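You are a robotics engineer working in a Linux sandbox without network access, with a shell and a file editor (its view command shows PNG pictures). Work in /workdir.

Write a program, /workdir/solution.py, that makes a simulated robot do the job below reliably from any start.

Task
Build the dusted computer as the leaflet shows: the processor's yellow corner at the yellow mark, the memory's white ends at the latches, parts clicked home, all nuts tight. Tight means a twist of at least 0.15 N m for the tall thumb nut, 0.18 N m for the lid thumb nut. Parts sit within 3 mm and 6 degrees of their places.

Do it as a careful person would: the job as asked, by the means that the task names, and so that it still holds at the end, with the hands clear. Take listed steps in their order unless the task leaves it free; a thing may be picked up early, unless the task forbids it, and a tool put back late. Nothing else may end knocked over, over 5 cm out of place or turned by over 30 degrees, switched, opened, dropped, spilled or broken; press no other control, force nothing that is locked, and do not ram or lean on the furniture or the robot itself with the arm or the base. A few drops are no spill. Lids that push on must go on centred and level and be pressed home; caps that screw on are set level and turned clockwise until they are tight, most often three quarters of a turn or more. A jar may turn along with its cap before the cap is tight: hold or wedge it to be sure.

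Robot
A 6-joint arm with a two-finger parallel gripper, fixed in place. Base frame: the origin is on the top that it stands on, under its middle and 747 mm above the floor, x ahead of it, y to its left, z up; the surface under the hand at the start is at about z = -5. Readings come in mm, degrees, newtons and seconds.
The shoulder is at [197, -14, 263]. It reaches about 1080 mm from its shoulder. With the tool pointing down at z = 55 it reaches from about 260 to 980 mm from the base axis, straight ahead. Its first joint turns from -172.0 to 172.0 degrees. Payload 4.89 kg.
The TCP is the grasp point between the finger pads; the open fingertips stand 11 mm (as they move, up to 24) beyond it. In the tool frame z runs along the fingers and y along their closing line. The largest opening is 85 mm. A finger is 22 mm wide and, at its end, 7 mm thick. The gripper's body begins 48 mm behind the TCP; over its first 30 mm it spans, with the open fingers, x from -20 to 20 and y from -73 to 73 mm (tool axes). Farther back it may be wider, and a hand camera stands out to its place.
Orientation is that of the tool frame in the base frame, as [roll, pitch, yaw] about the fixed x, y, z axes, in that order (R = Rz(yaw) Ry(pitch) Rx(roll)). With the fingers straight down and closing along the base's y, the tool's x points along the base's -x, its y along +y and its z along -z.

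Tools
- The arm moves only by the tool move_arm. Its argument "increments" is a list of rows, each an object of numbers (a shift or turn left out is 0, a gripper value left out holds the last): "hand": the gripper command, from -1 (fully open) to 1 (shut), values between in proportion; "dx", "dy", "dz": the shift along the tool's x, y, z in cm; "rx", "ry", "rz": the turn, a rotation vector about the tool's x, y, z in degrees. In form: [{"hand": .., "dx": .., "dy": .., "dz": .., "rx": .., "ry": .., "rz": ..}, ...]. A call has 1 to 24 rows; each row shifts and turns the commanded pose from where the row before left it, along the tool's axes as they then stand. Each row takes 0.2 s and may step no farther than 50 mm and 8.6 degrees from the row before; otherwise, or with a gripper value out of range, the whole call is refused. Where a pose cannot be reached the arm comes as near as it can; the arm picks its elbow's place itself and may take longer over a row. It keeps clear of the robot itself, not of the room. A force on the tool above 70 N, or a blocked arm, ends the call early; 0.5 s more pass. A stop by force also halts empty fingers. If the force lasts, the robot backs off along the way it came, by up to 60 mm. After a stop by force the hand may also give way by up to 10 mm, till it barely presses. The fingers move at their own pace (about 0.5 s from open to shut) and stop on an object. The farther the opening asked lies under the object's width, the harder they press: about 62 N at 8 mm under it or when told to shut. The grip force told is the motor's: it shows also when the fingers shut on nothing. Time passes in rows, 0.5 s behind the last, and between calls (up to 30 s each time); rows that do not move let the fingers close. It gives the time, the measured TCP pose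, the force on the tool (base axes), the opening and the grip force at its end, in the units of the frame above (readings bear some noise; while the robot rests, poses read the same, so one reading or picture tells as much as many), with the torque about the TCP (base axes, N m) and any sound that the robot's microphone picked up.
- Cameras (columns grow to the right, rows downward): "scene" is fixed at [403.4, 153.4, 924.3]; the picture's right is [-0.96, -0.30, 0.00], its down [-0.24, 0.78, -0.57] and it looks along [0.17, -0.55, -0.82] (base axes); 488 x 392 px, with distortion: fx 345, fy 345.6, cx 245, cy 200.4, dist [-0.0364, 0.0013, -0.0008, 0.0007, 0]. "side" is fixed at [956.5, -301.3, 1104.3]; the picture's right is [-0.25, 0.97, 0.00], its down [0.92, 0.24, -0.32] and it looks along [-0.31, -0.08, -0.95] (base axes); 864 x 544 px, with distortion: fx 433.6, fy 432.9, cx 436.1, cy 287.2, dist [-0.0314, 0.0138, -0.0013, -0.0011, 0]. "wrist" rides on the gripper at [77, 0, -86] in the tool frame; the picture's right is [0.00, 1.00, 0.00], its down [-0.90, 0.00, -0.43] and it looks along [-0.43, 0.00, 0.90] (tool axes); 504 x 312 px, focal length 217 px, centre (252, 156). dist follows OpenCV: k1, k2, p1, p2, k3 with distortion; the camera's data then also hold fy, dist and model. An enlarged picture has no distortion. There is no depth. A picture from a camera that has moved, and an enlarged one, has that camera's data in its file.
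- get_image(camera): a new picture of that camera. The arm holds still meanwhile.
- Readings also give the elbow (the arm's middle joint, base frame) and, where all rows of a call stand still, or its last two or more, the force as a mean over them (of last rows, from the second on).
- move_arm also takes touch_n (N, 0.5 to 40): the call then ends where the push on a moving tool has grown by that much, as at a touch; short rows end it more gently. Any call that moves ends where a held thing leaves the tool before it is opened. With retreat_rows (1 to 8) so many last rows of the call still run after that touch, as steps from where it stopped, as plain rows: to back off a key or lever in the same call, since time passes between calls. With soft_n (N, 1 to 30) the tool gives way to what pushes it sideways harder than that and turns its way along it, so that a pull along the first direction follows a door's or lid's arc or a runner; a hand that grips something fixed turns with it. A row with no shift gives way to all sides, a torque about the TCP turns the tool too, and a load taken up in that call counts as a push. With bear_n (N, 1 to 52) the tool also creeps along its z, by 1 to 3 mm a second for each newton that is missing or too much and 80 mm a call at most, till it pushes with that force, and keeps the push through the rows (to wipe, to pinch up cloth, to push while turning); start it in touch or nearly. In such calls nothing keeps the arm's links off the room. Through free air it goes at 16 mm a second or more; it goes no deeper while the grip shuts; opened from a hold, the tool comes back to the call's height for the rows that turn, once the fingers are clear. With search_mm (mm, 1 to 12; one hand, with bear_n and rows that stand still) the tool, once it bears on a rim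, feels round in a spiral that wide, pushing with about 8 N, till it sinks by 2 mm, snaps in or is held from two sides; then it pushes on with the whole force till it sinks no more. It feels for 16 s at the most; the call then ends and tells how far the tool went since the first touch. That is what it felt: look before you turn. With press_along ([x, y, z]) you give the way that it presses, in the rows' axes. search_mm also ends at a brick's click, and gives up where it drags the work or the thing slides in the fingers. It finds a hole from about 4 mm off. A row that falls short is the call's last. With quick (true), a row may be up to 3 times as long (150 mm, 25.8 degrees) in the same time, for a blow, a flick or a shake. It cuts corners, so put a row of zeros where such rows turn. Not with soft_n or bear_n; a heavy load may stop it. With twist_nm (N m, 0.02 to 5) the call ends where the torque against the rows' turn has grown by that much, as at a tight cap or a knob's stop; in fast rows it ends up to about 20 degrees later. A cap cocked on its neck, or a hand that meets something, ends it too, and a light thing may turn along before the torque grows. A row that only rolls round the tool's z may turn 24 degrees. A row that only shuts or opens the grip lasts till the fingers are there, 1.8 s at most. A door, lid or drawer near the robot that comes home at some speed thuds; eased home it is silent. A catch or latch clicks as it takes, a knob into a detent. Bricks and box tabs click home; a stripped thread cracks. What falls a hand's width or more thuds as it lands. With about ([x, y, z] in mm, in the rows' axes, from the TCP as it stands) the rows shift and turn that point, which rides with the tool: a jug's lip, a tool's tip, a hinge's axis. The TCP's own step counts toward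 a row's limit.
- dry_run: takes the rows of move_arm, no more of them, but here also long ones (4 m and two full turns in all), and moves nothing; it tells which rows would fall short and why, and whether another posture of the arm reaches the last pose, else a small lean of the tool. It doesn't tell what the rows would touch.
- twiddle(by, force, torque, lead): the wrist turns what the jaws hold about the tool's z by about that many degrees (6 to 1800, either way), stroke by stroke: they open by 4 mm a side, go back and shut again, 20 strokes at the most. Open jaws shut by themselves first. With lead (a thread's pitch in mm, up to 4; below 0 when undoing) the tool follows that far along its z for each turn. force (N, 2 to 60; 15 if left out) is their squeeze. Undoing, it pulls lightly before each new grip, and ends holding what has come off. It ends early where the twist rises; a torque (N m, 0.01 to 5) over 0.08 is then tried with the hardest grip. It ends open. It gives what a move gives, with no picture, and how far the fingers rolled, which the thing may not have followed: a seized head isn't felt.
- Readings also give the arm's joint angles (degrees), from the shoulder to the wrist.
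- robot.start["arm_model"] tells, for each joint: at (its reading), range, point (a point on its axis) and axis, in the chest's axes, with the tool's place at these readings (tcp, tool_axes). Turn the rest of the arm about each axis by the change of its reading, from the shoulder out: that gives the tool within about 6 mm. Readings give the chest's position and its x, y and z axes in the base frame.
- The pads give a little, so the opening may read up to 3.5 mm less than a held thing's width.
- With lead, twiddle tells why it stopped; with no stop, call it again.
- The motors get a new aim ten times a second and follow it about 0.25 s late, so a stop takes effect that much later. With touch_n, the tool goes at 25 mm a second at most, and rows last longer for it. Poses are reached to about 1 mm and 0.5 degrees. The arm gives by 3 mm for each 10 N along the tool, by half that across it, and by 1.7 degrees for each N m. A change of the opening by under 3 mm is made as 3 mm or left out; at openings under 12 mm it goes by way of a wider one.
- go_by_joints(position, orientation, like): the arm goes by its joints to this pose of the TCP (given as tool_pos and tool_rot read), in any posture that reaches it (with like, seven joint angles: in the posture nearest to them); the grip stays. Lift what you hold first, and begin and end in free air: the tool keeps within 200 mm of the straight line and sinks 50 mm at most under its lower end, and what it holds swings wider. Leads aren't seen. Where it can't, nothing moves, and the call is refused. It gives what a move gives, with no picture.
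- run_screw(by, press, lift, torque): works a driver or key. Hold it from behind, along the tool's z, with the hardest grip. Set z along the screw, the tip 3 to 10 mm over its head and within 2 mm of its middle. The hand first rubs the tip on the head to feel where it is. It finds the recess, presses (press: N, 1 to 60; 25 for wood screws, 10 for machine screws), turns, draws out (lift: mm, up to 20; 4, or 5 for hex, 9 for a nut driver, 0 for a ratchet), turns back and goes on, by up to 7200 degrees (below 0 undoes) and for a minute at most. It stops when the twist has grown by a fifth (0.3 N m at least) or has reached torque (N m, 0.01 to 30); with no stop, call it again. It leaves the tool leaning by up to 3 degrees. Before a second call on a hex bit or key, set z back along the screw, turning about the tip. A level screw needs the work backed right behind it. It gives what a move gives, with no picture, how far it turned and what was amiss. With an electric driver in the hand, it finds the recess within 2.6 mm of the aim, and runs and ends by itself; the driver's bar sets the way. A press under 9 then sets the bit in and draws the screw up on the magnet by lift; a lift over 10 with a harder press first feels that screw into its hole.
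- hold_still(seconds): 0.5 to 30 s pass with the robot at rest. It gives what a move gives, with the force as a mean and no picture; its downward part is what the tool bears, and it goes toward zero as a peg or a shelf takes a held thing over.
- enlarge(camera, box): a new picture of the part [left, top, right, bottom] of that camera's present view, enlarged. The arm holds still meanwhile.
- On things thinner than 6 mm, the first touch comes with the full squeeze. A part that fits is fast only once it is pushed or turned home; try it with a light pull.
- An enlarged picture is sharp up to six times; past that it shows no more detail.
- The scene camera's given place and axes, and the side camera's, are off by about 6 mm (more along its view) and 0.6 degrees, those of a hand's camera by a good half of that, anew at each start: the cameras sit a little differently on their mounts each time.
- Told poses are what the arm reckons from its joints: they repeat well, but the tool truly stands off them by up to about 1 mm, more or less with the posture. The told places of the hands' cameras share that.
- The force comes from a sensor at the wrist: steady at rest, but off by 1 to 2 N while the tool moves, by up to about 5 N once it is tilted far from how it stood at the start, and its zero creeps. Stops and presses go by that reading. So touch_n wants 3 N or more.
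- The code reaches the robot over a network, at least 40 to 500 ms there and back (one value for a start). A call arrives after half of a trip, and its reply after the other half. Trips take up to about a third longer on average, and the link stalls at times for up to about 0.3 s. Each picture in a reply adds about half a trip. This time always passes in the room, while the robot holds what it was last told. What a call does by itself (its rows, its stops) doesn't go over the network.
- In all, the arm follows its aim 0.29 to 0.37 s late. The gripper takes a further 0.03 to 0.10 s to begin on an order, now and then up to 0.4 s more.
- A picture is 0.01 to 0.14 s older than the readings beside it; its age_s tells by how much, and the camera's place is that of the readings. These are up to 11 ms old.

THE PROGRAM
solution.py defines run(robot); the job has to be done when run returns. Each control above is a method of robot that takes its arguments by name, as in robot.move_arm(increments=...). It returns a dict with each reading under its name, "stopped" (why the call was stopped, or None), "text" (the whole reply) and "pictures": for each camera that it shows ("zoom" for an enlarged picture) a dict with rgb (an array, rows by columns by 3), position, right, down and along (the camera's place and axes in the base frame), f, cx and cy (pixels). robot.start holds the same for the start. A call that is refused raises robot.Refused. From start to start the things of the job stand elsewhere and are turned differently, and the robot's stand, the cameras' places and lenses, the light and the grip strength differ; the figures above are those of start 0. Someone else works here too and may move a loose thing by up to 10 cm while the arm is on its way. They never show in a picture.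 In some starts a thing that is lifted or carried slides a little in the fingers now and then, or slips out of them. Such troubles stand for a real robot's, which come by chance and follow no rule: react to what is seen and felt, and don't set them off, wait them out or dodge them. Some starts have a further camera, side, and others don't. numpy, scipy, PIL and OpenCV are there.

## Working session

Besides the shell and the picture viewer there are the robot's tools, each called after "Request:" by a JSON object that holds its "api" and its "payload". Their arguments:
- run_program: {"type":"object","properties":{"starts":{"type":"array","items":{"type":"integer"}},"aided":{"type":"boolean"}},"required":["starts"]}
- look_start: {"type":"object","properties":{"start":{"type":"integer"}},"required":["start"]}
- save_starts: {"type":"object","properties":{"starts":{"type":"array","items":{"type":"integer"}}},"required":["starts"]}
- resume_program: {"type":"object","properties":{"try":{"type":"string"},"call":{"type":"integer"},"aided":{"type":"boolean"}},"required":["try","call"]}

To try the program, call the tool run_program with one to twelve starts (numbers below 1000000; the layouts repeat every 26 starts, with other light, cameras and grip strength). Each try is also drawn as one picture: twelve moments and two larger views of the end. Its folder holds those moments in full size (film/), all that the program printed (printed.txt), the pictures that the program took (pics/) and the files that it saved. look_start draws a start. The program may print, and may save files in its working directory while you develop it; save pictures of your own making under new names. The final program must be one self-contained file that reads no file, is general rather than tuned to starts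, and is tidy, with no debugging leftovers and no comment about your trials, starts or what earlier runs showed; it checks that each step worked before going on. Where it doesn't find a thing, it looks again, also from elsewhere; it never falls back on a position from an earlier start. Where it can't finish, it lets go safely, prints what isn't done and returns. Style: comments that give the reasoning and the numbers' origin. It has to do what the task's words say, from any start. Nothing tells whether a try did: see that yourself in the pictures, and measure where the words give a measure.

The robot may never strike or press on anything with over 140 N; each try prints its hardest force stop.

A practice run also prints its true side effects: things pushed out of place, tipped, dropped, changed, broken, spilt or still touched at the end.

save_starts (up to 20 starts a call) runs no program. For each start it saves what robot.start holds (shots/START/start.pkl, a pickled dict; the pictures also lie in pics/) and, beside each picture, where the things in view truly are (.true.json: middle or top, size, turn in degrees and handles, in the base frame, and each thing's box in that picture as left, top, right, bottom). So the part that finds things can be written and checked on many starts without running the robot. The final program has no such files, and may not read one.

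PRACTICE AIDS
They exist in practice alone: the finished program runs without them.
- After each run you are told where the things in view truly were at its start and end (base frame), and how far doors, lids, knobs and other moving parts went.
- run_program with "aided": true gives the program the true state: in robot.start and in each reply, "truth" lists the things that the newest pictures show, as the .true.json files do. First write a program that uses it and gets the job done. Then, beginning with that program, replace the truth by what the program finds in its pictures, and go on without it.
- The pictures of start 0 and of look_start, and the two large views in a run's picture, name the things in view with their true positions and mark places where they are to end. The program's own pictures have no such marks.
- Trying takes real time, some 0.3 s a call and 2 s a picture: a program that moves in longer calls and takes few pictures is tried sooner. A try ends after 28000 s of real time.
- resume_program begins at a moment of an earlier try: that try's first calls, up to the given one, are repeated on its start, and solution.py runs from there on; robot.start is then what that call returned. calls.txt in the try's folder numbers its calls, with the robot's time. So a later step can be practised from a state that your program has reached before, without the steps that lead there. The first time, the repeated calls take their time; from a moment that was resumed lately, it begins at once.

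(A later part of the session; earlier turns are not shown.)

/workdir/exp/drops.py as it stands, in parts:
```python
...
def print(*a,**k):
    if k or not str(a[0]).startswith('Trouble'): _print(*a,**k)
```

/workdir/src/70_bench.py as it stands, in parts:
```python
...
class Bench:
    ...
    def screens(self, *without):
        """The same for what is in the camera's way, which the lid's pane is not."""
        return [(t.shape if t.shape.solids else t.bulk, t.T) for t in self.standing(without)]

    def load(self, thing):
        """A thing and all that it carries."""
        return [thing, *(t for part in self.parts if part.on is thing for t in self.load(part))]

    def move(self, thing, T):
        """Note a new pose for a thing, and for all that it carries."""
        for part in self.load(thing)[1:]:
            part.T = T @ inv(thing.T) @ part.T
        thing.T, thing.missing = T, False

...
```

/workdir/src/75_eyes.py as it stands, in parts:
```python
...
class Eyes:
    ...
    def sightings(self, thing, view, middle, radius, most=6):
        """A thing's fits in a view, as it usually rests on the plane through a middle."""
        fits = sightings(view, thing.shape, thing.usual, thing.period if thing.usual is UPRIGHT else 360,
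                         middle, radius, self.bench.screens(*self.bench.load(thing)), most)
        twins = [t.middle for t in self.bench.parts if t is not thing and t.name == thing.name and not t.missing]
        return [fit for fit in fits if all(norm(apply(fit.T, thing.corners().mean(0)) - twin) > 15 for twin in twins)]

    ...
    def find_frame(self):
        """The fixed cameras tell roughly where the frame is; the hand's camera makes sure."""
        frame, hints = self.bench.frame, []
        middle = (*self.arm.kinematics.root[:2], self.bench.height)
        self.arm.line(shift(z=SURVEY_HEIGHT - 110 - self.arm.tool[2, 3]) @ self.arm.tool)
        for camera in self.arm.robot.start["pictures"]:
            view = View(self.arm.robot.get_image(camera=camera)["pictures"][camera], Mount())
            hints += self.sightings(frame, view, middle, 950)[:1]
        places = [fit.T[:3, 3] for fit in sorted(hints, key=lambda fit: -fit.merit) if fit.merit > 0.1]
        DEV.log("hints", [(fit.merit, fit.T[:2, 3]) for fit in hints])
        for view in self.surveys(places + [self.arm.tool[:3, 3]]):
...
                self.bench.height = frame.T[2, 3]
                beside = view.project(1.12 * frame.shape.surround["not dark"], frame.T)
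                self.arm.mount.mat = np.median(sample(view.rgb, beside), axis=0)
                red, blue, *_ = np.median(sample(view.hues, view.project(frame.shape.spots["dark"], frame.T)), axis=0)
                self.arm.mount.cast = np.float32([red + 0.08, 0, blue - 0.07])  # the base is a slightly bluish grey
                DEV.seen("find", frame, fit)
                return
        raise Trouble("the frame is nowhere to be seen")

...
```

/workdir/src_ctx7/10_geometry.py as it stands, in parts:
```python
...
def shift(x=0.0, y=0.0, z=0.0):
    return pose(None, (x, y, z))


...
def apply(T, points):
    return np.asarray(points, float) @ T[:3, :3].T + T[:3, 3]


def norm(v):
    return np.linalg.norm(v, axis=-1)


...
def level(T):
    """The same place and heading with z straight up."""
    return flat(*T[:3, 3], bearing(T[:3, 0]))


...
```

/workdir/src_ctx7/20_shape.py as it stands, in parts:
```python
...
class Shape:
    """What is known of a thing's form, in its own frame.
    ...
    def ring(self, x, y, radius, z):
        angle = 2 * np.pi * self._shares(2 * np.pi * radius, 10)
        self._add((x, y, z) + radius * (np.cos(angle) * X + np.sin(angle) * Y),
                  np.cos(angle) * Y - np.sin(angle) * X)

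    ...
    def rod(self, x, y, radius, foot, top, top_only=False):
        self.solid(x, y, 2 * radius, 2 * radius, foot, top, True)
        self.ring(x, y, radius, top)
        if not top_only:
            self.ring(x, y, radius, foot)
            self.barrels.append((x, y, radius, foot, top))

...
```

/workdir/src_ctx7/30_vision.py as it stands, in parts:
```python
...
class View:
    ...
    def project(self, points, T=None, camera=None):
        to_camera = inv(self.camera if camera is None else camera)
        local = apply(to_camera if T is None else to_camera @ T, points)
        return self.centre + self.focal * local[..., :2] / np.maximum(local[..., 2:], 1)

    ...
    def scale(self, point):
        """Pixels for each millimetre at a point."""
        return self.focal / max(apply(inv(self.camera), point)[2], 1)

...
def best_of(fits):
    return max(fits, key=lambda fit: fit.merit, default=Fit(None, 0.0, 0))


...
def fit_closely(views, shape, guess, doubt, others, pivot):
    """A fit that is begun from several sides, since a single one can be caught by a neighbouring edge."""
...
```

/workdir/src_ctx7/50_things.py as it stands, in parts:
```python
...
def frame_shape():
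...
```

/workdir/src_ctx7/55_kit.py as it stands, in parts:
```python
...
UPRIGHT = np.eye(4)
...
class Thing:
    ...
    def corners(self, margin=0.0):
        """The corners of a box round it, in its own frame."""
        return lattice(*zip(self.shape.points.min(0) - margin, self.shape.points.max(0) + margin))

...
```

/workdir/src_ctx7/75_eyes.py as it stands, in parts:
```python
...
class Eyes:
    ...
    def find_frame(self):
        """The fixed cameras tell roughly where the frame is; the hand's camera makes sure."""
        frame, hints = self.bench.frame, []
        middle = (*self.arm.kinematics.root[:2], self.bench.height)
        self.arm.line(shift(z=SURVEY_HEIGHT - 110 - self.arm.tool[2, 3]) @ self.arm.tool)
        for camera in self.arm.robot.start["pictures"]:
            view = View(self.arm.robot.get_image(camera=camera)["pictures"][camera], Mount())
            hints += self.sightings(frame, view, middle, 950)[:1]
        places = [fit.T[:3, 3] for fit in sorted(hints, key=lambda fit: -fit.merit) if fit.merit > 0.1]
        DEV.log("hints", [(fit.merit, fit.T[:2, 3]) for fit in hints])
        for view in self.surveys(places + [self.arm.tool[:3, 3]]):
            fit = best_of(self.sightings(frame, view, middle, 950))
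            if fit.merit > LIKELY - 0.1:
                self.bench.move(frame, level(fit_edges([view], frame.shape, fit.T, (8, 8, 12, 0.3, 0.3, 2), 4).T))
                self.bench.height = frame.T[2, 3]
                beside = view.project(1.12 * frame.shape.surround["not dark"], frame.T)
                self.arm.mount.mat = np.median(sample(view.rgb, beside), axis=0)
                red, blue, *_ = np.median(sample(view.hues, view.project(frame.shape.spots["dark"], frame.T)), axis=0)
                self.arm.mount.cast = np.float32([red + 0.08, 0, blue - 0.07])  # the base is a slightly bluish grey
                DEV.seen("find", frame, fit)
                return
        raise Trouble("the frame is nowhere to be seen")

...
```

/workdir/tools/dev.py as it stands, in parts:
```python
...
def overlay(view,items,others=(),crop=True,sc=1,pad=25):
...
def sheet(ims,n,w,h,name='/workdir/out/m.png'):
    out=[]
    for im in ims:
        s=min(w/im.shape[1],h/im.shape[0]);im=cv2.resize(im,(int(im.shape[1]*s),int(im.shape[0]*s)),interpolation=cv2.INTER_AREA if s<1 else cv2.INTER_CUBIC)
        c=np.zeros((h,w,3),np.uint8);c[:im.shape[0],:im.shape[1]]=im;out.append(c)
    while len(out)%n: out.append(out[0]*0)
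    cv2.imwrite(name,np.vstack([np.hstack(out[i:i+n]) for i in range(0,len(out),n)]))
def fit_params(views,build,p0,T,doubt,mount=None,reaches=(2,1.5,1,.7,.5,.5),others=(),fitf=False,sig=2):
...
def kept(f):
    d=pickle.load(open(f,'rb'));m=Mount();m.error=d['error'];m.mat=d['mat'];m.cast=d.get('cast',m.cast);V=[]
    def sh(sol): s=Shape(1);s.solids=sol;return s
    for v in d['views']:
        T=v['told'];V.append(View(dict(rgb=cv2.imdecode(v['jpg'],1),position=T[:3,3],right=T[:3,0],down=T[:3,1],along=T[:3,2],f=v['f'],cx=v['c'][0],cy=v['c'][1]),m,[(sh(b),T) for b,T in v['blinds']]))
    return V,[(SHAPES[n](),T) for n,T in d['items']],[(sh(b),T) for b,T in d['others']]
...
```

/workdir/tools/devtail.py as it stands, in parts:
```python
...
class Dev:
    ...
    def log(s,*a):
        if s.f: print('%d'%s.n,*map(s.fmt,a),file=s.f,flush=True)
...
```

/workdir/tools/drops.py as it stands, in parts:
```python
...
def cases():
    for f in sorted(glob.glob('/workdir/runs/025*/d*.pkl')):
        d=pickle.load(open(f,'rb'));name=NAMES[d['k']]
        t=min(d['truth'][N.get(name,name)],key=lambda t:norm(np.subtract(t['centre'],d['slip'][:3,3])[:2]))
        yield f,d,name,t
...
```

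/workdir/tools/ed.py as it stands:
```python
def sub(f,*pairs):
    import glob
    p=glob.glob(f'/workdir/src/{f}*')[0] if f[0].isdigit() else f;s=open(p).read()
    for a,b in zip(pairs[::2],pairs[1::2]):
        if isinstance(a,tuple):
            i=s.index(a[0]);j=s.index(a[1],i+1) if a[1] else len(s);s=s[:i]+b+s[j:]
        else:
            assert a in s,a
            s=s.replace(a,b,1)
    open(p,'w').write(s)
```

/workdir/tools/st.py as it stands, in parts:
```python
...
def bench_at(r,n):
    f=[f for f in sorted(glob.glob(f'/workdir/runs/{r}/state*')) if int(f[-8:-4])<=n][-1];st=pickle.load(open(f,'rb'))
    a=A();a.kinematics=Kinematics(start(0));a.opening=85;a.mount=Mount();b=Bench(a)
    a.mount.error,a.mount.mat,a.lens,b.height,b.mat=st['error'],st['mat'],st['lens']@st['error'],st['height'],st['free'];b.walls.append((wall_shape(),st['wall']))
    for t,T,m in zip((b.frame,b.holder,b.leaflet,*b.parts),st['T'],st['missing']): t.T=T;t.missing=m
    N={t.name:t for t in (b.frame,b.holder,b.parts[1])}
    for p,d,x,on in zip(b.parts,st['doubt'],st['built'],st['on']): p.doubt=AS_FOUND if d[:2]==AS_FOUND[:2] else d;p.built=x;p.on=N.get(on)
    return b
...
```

View /workdir/out/m.png

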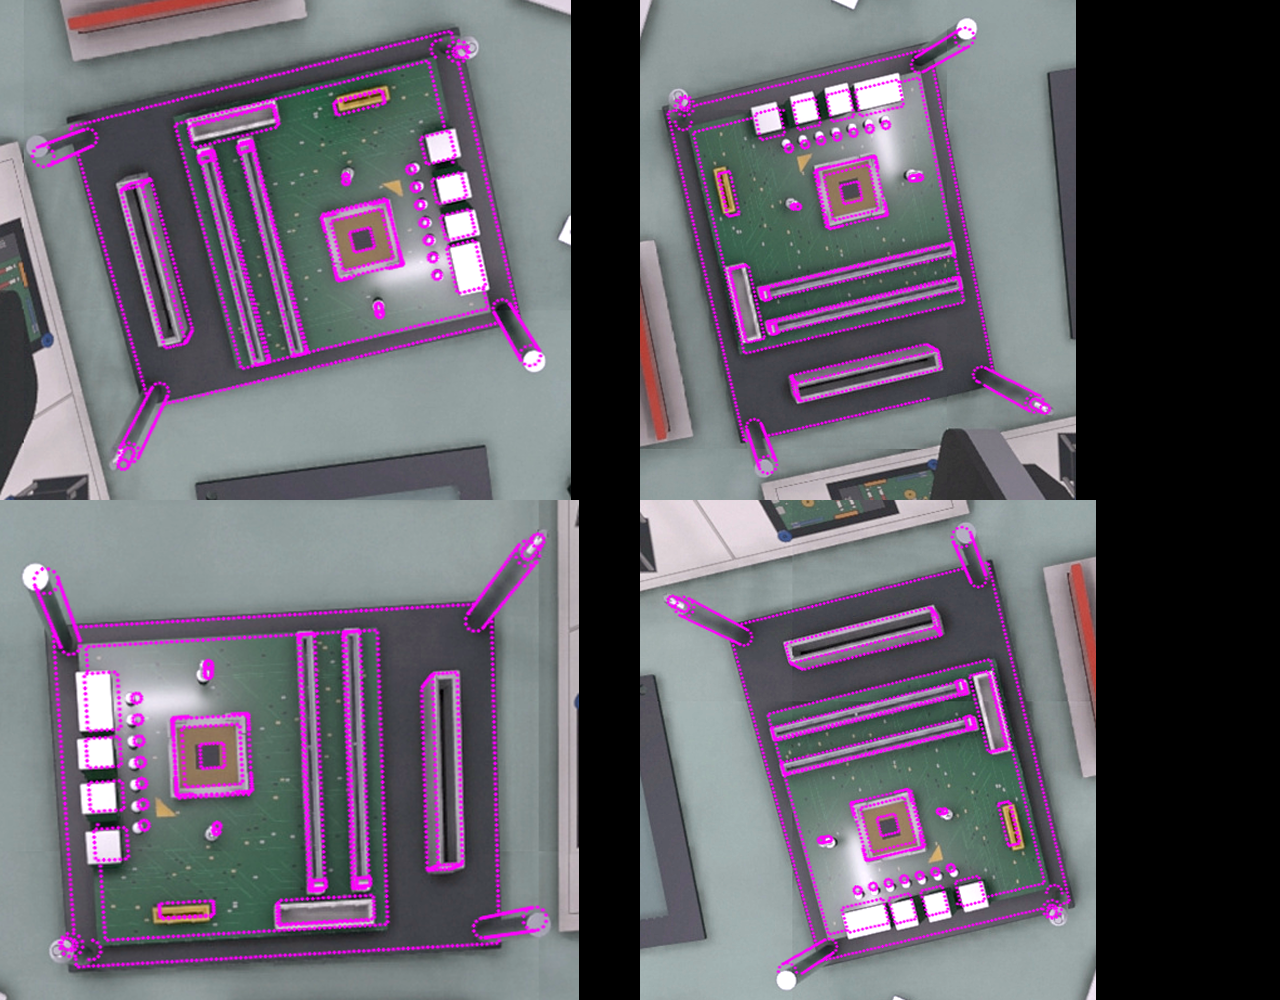

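```bash
cd /workdir && python3 - <<'E'
exec(open('/workdir/tools/ed.py').read())
sub('75',("            fit = best_of(self.sightings(frame, view, middle, 950))","                self.bench.height = frame.T[2, 3]"),
"""            # Neither the table's height nor the camera's is known well yet, so a sighting is fitted more freely.
            fits = [fit_closely([view], frame.shape, fit.T, (10, 10, 15, 0.4, 0.4, 2), (), UPRIGHT)
                    for fit in self.sightings(frame, view, middle, 950)[:2]]
            fit = max(fits, key=lambda fit: fit.support, default=None)
            if fit and fit.support > 0.6:
                self.bench.move(frame, level(fit.T))
""")
E
cat > /tmp/a.py <<'E'
exec(open('/workdir/tools/st.py').read())
S=frame_shape()
for r in sorted(glob.glob('runs/032_*')+glob.glob('runs/028_*')):
  for f in sorted(glob.glob(r+'/v*survey*'))[:1]:
    V,_,_=kept(f);v=V[0];o=[]
    for h in (-5,-15,8):
        t=time.time()
        fits=[fit_closely([v],S,f.T,(10,10,15,.4,.4,2),(),UPRIGHT) for f in sightings(v,S,UPRIGHT,360,(60,0,h),950,(),6)[:2]]
        o.append(' '.join('%.2f z%.0f'%(f.support,f.T[2,3]) for f in fits))
    print(r[5:],' | '.join(o),'%.1fs'%(time.time()-t),flush=True)
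E
python3 /tmp/a.py
```

```text
028_start1 0.88 z-4 0.33 z-8 | 0.88 z-4 0.25 z-16 | 0.88 z-4 0.28 z6 7.6s
028_start34 0.94 z-11 0.36 z-11 | 0.94 z-11 0.35 z-11 | 0.43 z9 0.21 z8 9.9s
028_start37 0.93 z2 0.22 z-7 | 0.93 z2 0.23 z-9 | 0.93 z2 0.20 z5 7.7s
028_start46 0.91 z2 0.33 z2 | 0.91 z2 0.21 z-18 | 0.91 z2 0.33 z2 7.8s
028_start50 0.92 z-1 0.25 z-1 | 0.92 z-1 0.24 z-17 | 0.92 z-1 0.23 z10 7.6s
028_start52 0.90 z-12 0.27 z-8 | 0.90 z-12 0.35 z-12 | 0.90 z-12 0.21 z4 9.4s
032_start114 0.92 z4 0.23 z-6 | 0.92 z4 0.21 z-7 | 0.92 z4 0.29 z4 7.9s
032_start116 0.94 z-7 0.26 z-7 | 0.94 z-7 0.36 z-7 | 0.94 z-7 0.30 z9 8.0s
032_start117 0.91 z-3 0.36 z-3 | 0.91 z-3 0.22 z-18 | 0.91 z-3 0.23 z5 7.6s
032_start118 0.86 z-2 0.27 z-1 | 0.86 z-2 0.28 z-17 | 0.86 z-2 0.31 z-1 7.4s
032_start119 0.88 z-5 0.24 z-4 | 0.88 z-5 0.18 z-25 | 0.88 z-5 0.24 z3 7.4s
032_start120 0.86 z2 0.24 z-2 | 0.86 z2 0.23 z-13 | 0.86 z2 0.24 z3 7.6s
032_start122 0.90 z-7 0.23 z-6 | 0.90 z-7 0.21 z-15 | 0.90 z-7 0.30 z1 7.7s
032_start123 0.86 z9 0.19 z-5 | 0.26 z-13 0.26 z-13 | 0.86 z9 0.31 z9 7.8s
032_start125 0.89 z-13 0.26 z0 | 0.89 z-13 0.25 z-12 | 0.89 z-13 0.30 z0 9.7s
032_start126 0.87 z-8 0.30 z-9 | 0.87 z-8 0.23 z-14 | 0.87 z-8 0.23 z6 8.9s
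032_start127 0.86 z-6 0.25 z-6 | 0.86 z-6 0.27 z-5 | 0.86 z-6 0.25 z3 7.7s
032_start129 0.84 z-1 0.35 z-2 | 0.84 z-1 0.20 z-13 | 0.84 z-1 0.25 z8 7.6s
```

```bash
cd /workdir && for s in 125 129; do grep -n "TROUBLE" runs/032_start$s/log.txt | head -8; n=$(grep -n "TROUBLE lid nut" runs/032_start$s/log.txt | head -1 | cut -d: -f1); sed -n "$((n-8)),\$p" runs/032_start$s/log.txt | grep -v "  \. move\|round" | cut -c1-200 | head -30; done
```

```text
720:842 TROUBLE lid nut the frame was not where it should be
842 refit lid nut <836.5 -377.1 127.4|-0.2 -0.2 -96.1> sup 0.97 115 merit 0.97 err [-0.44 0.97 -0.14] by [-0.27 0.40 0.00 -0.00 0.01 -0.00]
842 refit lid nut <836.4 -377.0 127.5|-0.6 -0.1 -96.1> sup 0.97 115 merit 0.97 err [-0.53 1.01 -0.02] by [-0.18 0.41 -0.11 -0.00 0.47 -0.00]
842 refit lid nut <836.3 -377.0 127.5|-0.7 -0.1 -96.1> sup 0.97 115 merit 0.97 err [-0.58 1.02 0.03] by [-0.14 0.41 -0.17 -0.00 0.60 -0.00]
842 in hand 0
842 refit frame <758.9 -249.8 -7.0|0.0 -0.0 -96.3> sup 0.58 353 merit 0.03 err [-1.18 -0.83 -0.04] by [0.84 -1.35 0.02 -0.00 0.00 -0.04]
842 TROUBLE lid nut the frame was not where it should be
842 ===== lid nut real 1101
876 ===== stock real 1138
876 locate frame <759.9 -249.3 -6.9|0.1 -0.0 -96.3> sup 0.46 11420 merit 0.31 err [-0.20 -0.28 0.10]
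876 check holder <464.1 -303.4 -7.5|0.0 -0.0 -177.6> sup 0.80 605 merit 0.00 err [1.13 -2.39 -0.01]
876 check processor <782.4 -211.3 14.0|0.1 0.1 -96.5> sup 0.00 0 merit 0.00 err [-0.65 0.72 0.53]
876 check heat sink <782.6 -211.2 19.0|-0.7 -0.0 83.0> sup 0.70 1253 merit 0.00 err [-0.58 -0.16 -0.05]
876 check lid <760.3 -249.7 82.7|-0.1 0.0 83.8> sup 0.81 4346 merit 0.00 err [0.32 0.33 -0.29]
919 ===== stock real 1352
919 locate frame <759.9 -249.3 -6.8|0.1 -0.0 -96.3> sup 0.45 11555 merit 0.31 err [-0.17 -0.27 0.16]
919 check holder <464.1 -303.6 -7.2|0.1 -0.0 -177.5> sup 0.88 1363 merit 0.00 err [1.13 -2.58 0.28]
919 check processor <782.4 -211.3 14.0|0.1 0.1 -96.5> sup 0.00 0 merit 0.00 err [-0.65 0.72 0.53]
919 check heat sink <782.6 -211.1 18.9|-0.8 -0.3 83.0> sup 0.74 1256 merit 0.00 err [-0.66 -0.20 -0.07]
919 check lid <760.3 -249.7 82.8|-0.2 -0.0 83.8> sup 0.86 4683 merit 0.00 err [0.28 0.32 -0.17]
919 check lid nut <515.8 -53.0 -7.4|0.1 -0.1 0.1> sup 0.96 758 merit 0.00 err [-1.17 -2.06 0.10]
962 ===== stock real 1651
962 locate frame <760.1 -246.6 -7.1|-0.3 0.1 -96.2> sup 0.64 1321 merit 0.17 err [0.36 2.30 -0.09]
962 check holder <464.7 -300.7 -7.4|0.0 0.0 -177.5> sup 0.91 1838 merit 0.00 err [1.70 0.30 0.11]
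962 check lid <763.8 -246.5 86.8|-3.4 3.2 79.0> sup 0.92 36 merit 0.00 err [3.18 4.38 3.76]
962 check lid nut <516.5 -50.5 -6.9|0.1 -0.3 -0.0> sup 0.90 1022 merit 0.00 err [-0.52 0.48 0.56]
1005 ===== stock real 1800
1005 locate frame <633.0 -293.9 -12.0|-1.3 -1.8 6.8> sup 0.17 2950 merit 0.05 err [-128.76 -43.97 -5.04]
1005 check holder <461.6 -301.2 -7.4|-0.1 0.0 -177.6> sup 0.92 1327 merit 0.00 err [-1.43 -0.19 0.07]
1005 check lid <758.9 -247.6 83.1|-0.6 0.2 83.5> sup 0.81 202 merit 0.00 err [-1.26 2.47 0.06]
1048 ===== stock real 1984
493:707 TROUBLE memory stick the memory stick was not where it should be
799:1063 TROUBLE lid nut the frame was not where it should be
1063 refit lid nut <846.1 -258.3 131.7|0.0 -0.0 -26.6> sup 0.75 144 merit 0.75 err [-0.91 0.72 1.18] by [0.15 0.16 0.01 -0.00 -0.00 0.00]
1063 refit lid nut <846.8 -258.4 130.4|0.0 0.1 -26.6> sup 0.94 146 merit 0.94 err [-0.17 0.59 -0.12] by [-0.61 0.11 1.30 0.00 0.09 0.00]
1063 refit lid nut <846.8 -258.4 130.4|0.0 0.1 -26.6> sup 0.94 146 merit 0.94 err [-0.17 0.59 -0.11] by [-0.61 0.11 1.30 0.00 0.11 0.00]
1063 in hand 0
1063 refit frame <749.9 -143.7 -2.3|0.0 0.0 -86.7> sup 0.51 343 merit 0.02 err [-0.15 0.28 -0.28] by [-0.05 0.47 0.15 0.00 0.00 0.05]
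1063 TROUBLE lid nut the frame was not where it should be
1063 ===== lid nut real 1265
1101 ===== stock real 1293
1101 locate frame <749.5 -143.6 -2.5|0.0 0.1 -86.7> sup 0.43 10842 merit 0.28 err [-0.55 0.33 -0.54]
1101 check holder <505.9 -202.0 -2.1|0.0 -0.1 -173.6> sup 0.69 709 merit 0.00 err [-0.11 0.05 0.41]
1101 check processor <765.3 -103.1 18.8|0.2 0.2 -86.8> sup 0.00 0 merit 0.00 err [-0.70 -0.08 0.27]
1101 check heat sink <765.3 -102.5 23.1|2.0 -1.5 -87.4> sup 0.69 1055 merit 0.00 err [-1.19 0.90 0.10]
1101 check lid <749.8 -144.5 87.2|-0.1 -0.1 93.1> sup 0.74 3738 merit 0.00 err [-0.24 0.51 -0.84]
1144 ===== stock real 1458
1144 locate frame <749.6 -143.7 -2.5|0.1 -0.0 -86.7> sup 0.42 11062 merit 0.28 err [-0.51 0.34 -0.54]
1144 check holder <506.2 -201.9 -1.8|0.0 -0.0 -173.6> sup 0.82 1085 merit 0.00 err [0.22 0.16 0.74]
1144 check processor <765.3 -103.1 18.8|0.2 0.2 -86.8> sup 0.00 0 merit 0.00 err [-0.70 -0.08 0.27]
1144 check heat sink <765.3 -102.5 22.9|2.1 -1.6 -87.4> sup 0.68 1022 merit 0.00 err [-1.25 0.88 -0.09]
1144 check lid <749.8 -144.5 87.1|-0.1 -0.1 93.2> sup 0.72 4092 merit 0.00 err [-0.26 0.46 -0.91]
1187 ===== stock real 1723
1187 locate frame <749.1 -143.8 -3.1|-0.4 0.1 -86.8> sup 0.61 1815 merit 0.19 err [-0.55 0.12 -1.12]
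1187 check holder <505.4 -201.7 -2.4|0.1 -0.0 -173.7> sup 0.76 1801 merit 0.00 err [-0.62 0.28 0.08]
1187 check heat sink <765.3 -102.6 23.7|0.3 -0.2 -87.2> sup 0.00 0 merit 0.00 err [-0.78 0.44 0.71]
1187 check lid <750.0 -143.9 87.8|-0.6 0.1 93.0> sup 0.85 345 merit 0.00 err [-0.13 1.07 -0.20]
1187 check lid nut <439.5 -8.2 -2.7|-0.2 0.2 0.2> sup 0.80 1133 merit 0.00 err [-0.43 0.78 -0.16]
1230 ===== stock real 1839
1230 locate frame <749.2 -145.0 -0.5|0.3 -0.3 -86.9> sup 0.53 1183 merit 0.11 err [-1.09 -0.67 1.49]
1230 check holder <505.8 -202.0 -2.3|-0.0 -0.0 -173.7> sup 0.79 1430 merit 0.00 err [-0.15 -0.03 0.24]
1230 check lid <749.9 -147.0 89.1|-1.0 0.9 92.3> sup 0.86 110 merit 0.00 err [-0.37 -1.80 1.12]
1273 ===== stock real 1987
```

```bash
cd /workdir && cat > /tmp/a.py <<'E'
exec(open('/workdir/tools/st.py').read())
ims=[]
for r,n,m in (('032_start125',842,876),('032_start129',1063,1101)):
    b=bench_at(r,n)
    V,it,ot=kept(f'runs/{r}/v{n:04d}_seat.pkl');ims.append(overlay(V[0],it,ot,crop=False))
    V,_,_=kept(f'runs/{r}/v{m:04d}_stock.pkl');ims.append(overlay(V[0],[(b.frame.shape,b.frame.T)],b.screens(b.frame)));
    v=V[0];px=v.project(b.frame.corners(),b.frame.T);lo=np.maximum(px.min(0),0).astype(int);hi=px.max(0).astype(int);ims.append(v.rgb[lo[1]:hi[1],lo[0]:hi[0],::-1])
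sheet(ims,3,520,480)
E
python3 /tmp/a.py
```

```text
(no output)
```

View /workdir/out/m.png

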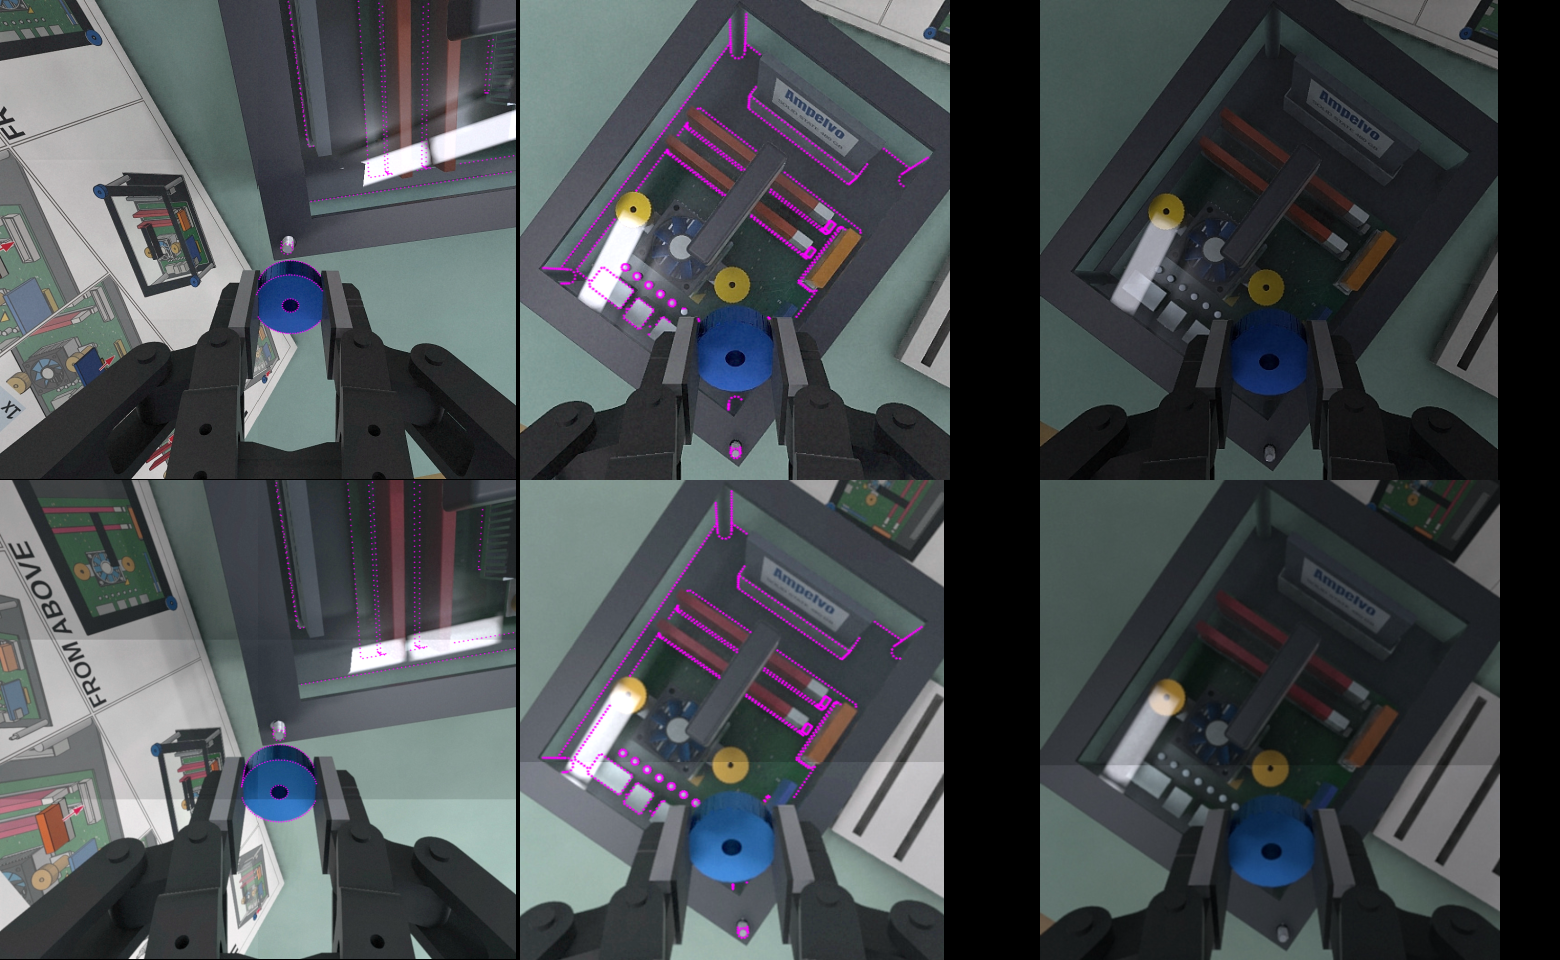

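```bash
cd /workdir && cat > /tmp/a.py <<'E'
exec(open('/workdir/tools/st.py').read())
import re
ims=[]
for f in sorted(glob.glob('runs/0[23]*/log.txt')):
    L=open(f).read().split('\n');cur='';last={}
    for l in L:
        if '=====' in l: cur=l
        m=re.match(r'(\d+) refit (lid nut|frame) .*sup (\S+) (\d+) .*err \[(.*?)\]',l)
        if m: last[m[2]]=(int(m[1]),m[3],m[4],np.array(m[5].split(),float))
        if ' height ' in l and 'lid nut' in cur and 'frame' in last and 'lid nut' in last and last['frame'][0]==last['lid nut'][0]:
            d=last['lid nut'][3]-last['frame'][3];print(f[5:-8],l,'sup',*last['frame'][1:3],'rel %.1f'%norm(d[:2]))
            try:
                V,it,ot=kept(f[:-7]+'v%04d_seat.pkl'%last['frame'][0]);v=V[0];S,T=it[1]
                p=min([apply(T,(120*k,90*k,99)) for k in(1,-1)],key=lambda p:norm(p-it[0][1][:3,3]));c=v.project(p).astype(int);r=int(v.scale(p)*11)
                if '032' in f or '028' in f: ims.append(overlay(v,it,ot,crop=False,sc=2)[max(2*(c[1]-r),0):2*(c[1]+r),max(2*(c[0]-r),0):2*(c[0]+r)])
            except Exception as e: print(e)
sheet(ims,7,200,200)
E
python3 /tmp/a.py
```

```text
027_start1 1455 height 0 3.10 sup 0.00 0 rel 0.1
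027_start1 1516 height 0 8.81 sup 0.00 0 rel 4.4
027_start1 1527 height 1 -1.28 sup 0.00 0 rel 4.0
027_start17 1036 height 0 2.59 sup 0.95 256 rel 1.0
027_start17 1112 height 0 2.88 sup 0.89 176 rel 0.6
027_start3 1120 height 0 8.72 sup 0.00 0 rel 0.6
027_start3 1133 height 1 1.93 sup 0.00 0 rel 1.1
027_start3 1235 height 0 2.35 sup 0.82 263 rel 1.0
027_start6 1482 height 0 2.78 sup 1.00 23 rel 1.6
027_start6 1568 height 0 3.39 sup 0.93 225 rel 1.0
028_start34 870 height 0 2.89 sup 0.99 150 rel 0.7
028_start34 937 height 0 2.80 sup 0.96 121 rel 1.0
028_start46 895 height 0 2.90 sup 0.90 176 rel 0.1
028_start46 954 height 0 3.13 sup 0.75 161 rel 1.5
028_start52 962 height 0 4.07 sup 0.85 208 rel 0.6
028_start52 1027 height 0 2.38 sup 0.99 80 rel 0.7
029_start2 2211 height 0 8.94 sup 0.97 137 rel 0.1
029_start2 2228 height 1 9.01 sup 0.97 139 rel 0.6
029_start2 2245 height 2 8.61 sup 0.91 138 rel 0.3
029_start2 2255 height 3 8.91 sup 0.96 136 rel 0.3
029_start2 2266 height 4 8.23 sup 0.96 136 rel 0.4
029_start2 2280 height 5 8.74 sup 0.92 138 rel 0.3
029_start2 2291 height 6 1.90 sup 0.96 134 rel 0.5
029_start50 2779 height 0 3.10 sup 0.93 244 rel 0.6
029_start7 2683 height 0 2.96 sup 0.98 60 rel 0.7
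029_start9 2812 height 0 2.98 sup 0.78 323 rel 379.9
032_start116 916 height 0 3.41 sup 0.59 152 rel 0.8
032_start116 972 height 0 3.82 sup 0.96 185 rel 0.7
032_start122 845 height 0 2.63 sup 0.95 66 rel 1.6
032_start122 901 height 0 9.15 sup 0.96 56 rel 1.5
032_start122 911 height 1 3.14 sup 0.95 57 rel 1.2
032_start126 896 height 0 2.31 sup 0.87 223 rel 1.7
032_start126 946 height 0 2.13 sup 0.92 211 rel 1.8
032_start127 1204 height 0 2.65 sup 0.91 129 rel 1.0
032_start127 1270 height 0 1.35 sup 0.98 172 rel 1.4
```

View /workdir/out/m.png

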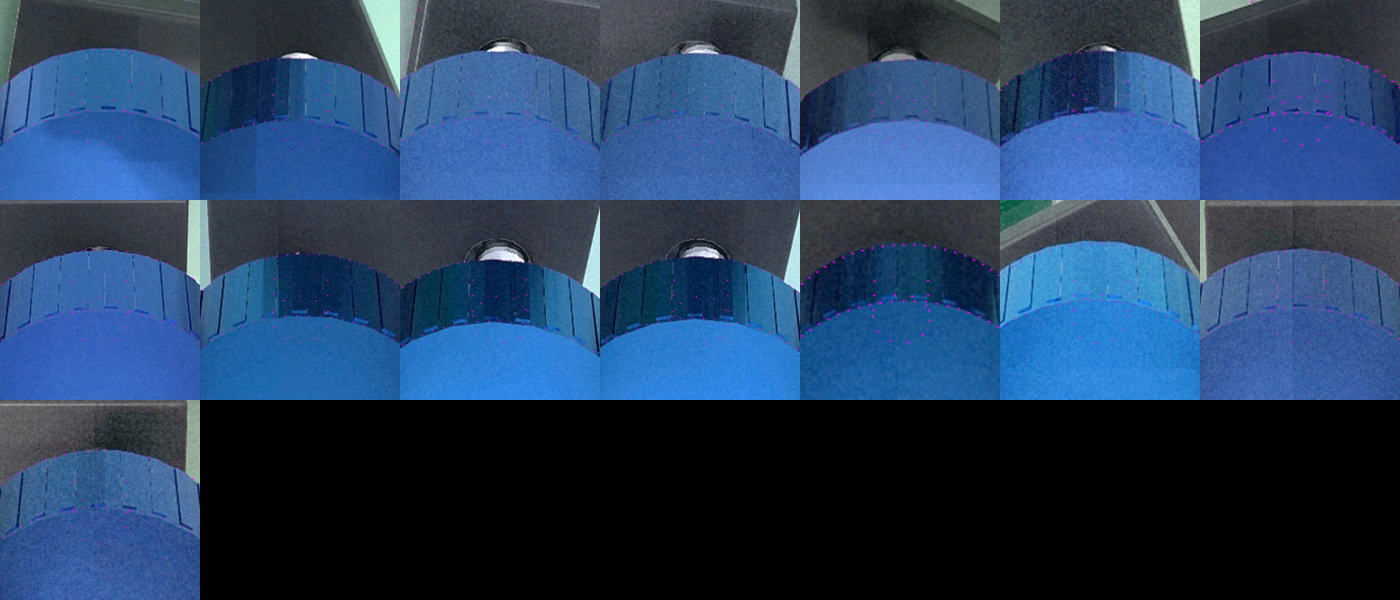

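```bash
cd /workdir && cat > /tmp/a.py <<'E'
exec(open('/workdir/tools/st.py').read())
import re,collections
ims=[];SUP=collections.defaultdict(list);cases=[]
for f in sorted(glob.glob('runs/02[789]*/log.txt')+glob.glob('runs/03*/log.txt')):
    L=open(f).read().split('\n');cur='';k=0
    for l in L:
        if '=====' in l: cur=' '.join(l.split()[2:-2]);k=0
        m=re.match(r'(\d+) refit (frame|heat sink) .*sup (\S+) (\d+) ',l)
        if m and (m[2]=='frame' or cur=='fan'):
            if k==0 and int(m[4])>80: SUP[cur].append(float(m[3]))
            if k==0 and cur=='lid nut': cases.append(f[:-7]+'v%04d_seat.pkl'%int(m[1]))
            k+=1
for c in SUP: print(c,len(SUP[c]),sorted(SUP[c])[:8])
pickle.dump(cases,open('/tmp/cases.pkl','wb'))
for f in cases:
    V,it,ot=kept(f);v=V[0];S,T=it[1]
    p=min([apply(T,(120*k,90*k,99)) for k in(1,-1)],key=lambda p:norm(p-it[0][1][:3,3]));c=v.project(p).astype(int);r=int(v.scale(p)*10)
    ims.append(overlay(v,it,ot,crop=False,sc=4)[max(4*(c[1]-r),0):4*(c[1]+r),max(4*(c[0]-r),0):4*(c[0]+r)]);print('%.1f'%v.scale(p),end=' ')
sheet(ims,8,180,180)
E
python3 /tmp/a.py
```

```text
processor 20 [0.88, 0.89, 0.91, 0.91, 0.91, 0.92, 0.92, 0.92]
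heat sink 16 [0.88, 0.89, 0.9, 0.91, 0.91, 0.92, 0.92, 0.92]
tall nut 35 [0.78, 0.8, 0.83, 0.87, 0.87, 0.87, 0.88, 0.89]
stock 34 [0.74, 0.79, 0.8, 0.81, 0.83, 0.84, 0.87, 0.87]
fan 15 [0.71, 0.74, 0.75, 0.76, 0.77, 0.77, 0.82, 0.85]
memory stick 31 [0.85, 0.87, 0.88, 0.91, 0.91, 0.91, 0.92, 0.92]
network card 18 [0.73, 0.84, 0.85, 0.88, 0.9, 0.91, 0.91, 0.91]
drive 18 [0.79, 0.8, 0.82, 0.82, 0.83, 0.83, 0.84, 0.84]
lid 14 [0.6, 0.62, 0.64, 0.65, 0.65, 0.68, 0.72, 0.72]
power module 18 [0.77, 0.81, 0.81, 0.83, 0.85, 0.86, 0.86, 0.89]
lid nut 26 [0.51, 0.58, 0.66, 0.67, 0.68, 0.68, 0.69, 0.7]
4.0 4.1 3.9 3.9 3.8 3.8 3.9 3.8 3.8 3.8 4.0 4.0 3.7 3.7 3.9 4.0 3.9 3.8 4.1 3.9 3.8 3.8 3.9 3.8 3.7 3.8 3.8 3.8 3.8 3.9 
```

View /workdir/out/m.png

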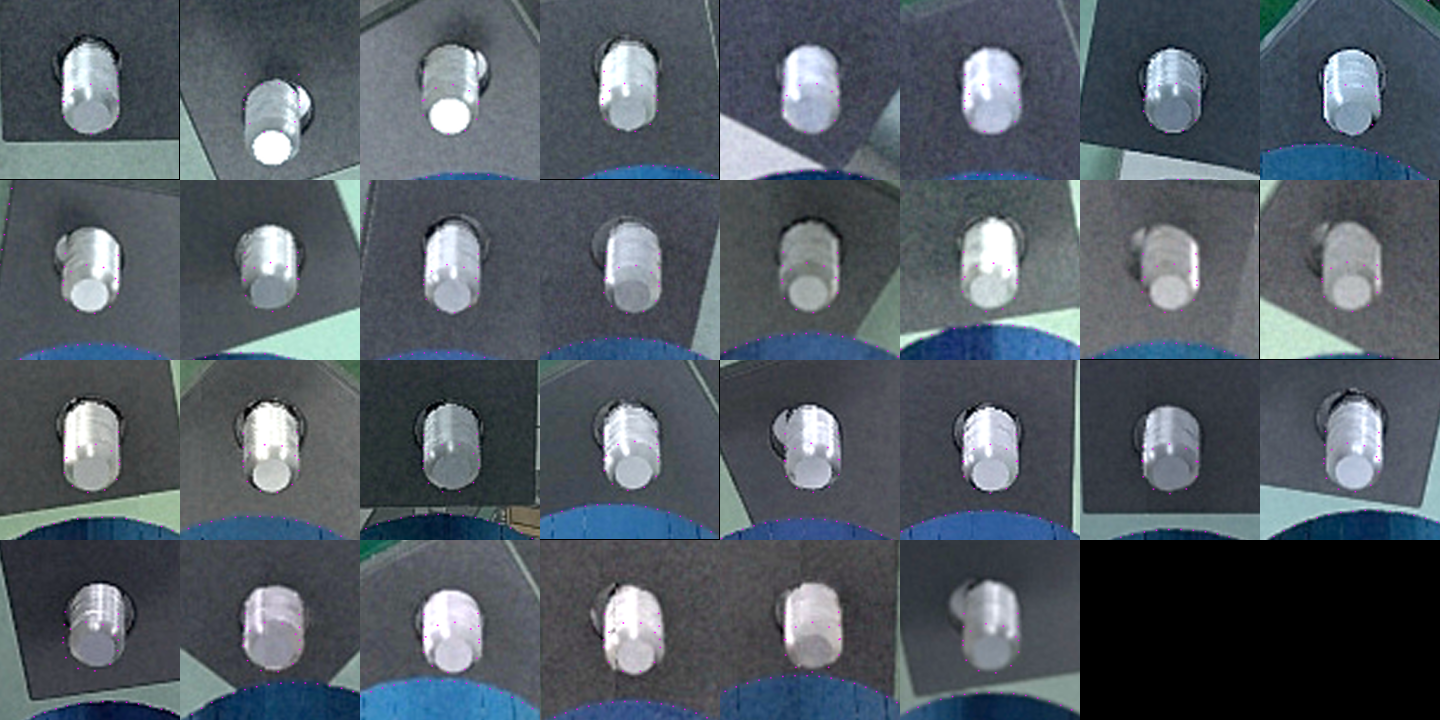

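```bash
cd /workdir && cat > /tmp/a.py <<'E'
exec(open('/workdir/tools/st.py').read())
cases=pickle.load(open('/tmp/cases.pkl','rb'));ims=[]
def stud(r=3.05,h=8.5,r2=2,h2=10):
    s=Shape(.4);s.rod(0,0,r,0,h);s.ring(0,0,r2,h2);return s
import io,contextlib,re
P=[]
for f in cases:
    V,it,ot=kept(f);v=V[0];S,T=it[1]
    G=min([T@shift(120*k,90*k,94) for k in(1,-1)],key=lambda p:norm((p-it[0][1])[:3,3]))
    fit=fit_closely(V,stud(),G,(4,4,.2,.01,.01,.01),[it[0]],UPRIGHT)
    o=io.StringIO()
    with contextlib.redirect_stdout(o): s,Q=fit_params(V,stud,dict(r=3.05,h=8.5,r2=2,h2=10),fit.T,(1,1,.01,.01,.01,.01),reaches=(.8,.6,.5,.5),others=[it[0]],sig=1)
    P.append([float(x) for x in re.findall(r'=(\S+?)(?:,|$)',o.getvalue().strip())])
    print('%.2f %d'%(fit.support,fit.count),(fit.T-G)[:2,3],end='; ')
    p=apply(G,(0,0,5));c=v.project(p).astype(int);r=int(v.scale(p)*10)
    ims.append(overlay(v,[(stud(),fit.T)],crop=False,sc=4)[max(4*(c[1]-r),0):4*(c[1]+r),max(4*(c[0]-r),0):4*(c[0]+r)])
print(np.percentile(P,[25,50,75],axis=0))
sheet(ims,8,180,180)
E
python3 /tmp/a.py
```

```text
0.78 147 [-0.02 -0.23]; 0.85 148 [1.66 4.  ]; 0.80 147 [0.16 0.12]; 0.88 147 [-0.19  0.11]; 0.83 147 [-0.16 -0.08]; 0.81 147 [-0.15 -0.16]; 0.87 147 [ 0.28 -0.33]; 0.83 147 [-0.24 -0.35]; 0.83 148 [ 0.01 -0.13]; 0.80 147 [-0.29  0.04]; 0.84 147 [ 0.16 -0.06]; 0.84 147 [-0.12 -0.17]; 0.90 147 [ 0.03 -0.02]; 0.86 147 [-0.17  0.21]; 0.89 148 [-0.03 -0.1 ]; 0.86 147 [-0.22 -0.06]; 0.82 147 [0.12 0.03]; 0.89 148 [ 0.02 -0.01]; 0.86 147 [0.1  0.31]; 0.86 147 [ 0.14 -0.03]; 0.85 147 [0.04 0.04]; 0.84 147 [ 0.03 -0.1 ]; 0.86 148 [ 0.11 -0.01]; 0.85 147 [-0.27  0.26]; 0.86 147 [-0.07  0.72]; 0.78 147 [ 0.31 -0.13]; 0.84 147 [ 0.04 -0.29]; 0.86 147 [ 0.17 -0.25]; 0.84 147 [ 0.22 -0.13]; 0.73 148 [-0.35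  0.04]; [[ 3.01  8.1   1.94 10.04]
 [ 3.04  8.21  2.01 10.24]
 [ 3.12  8.7   2.21 10.52]]
```

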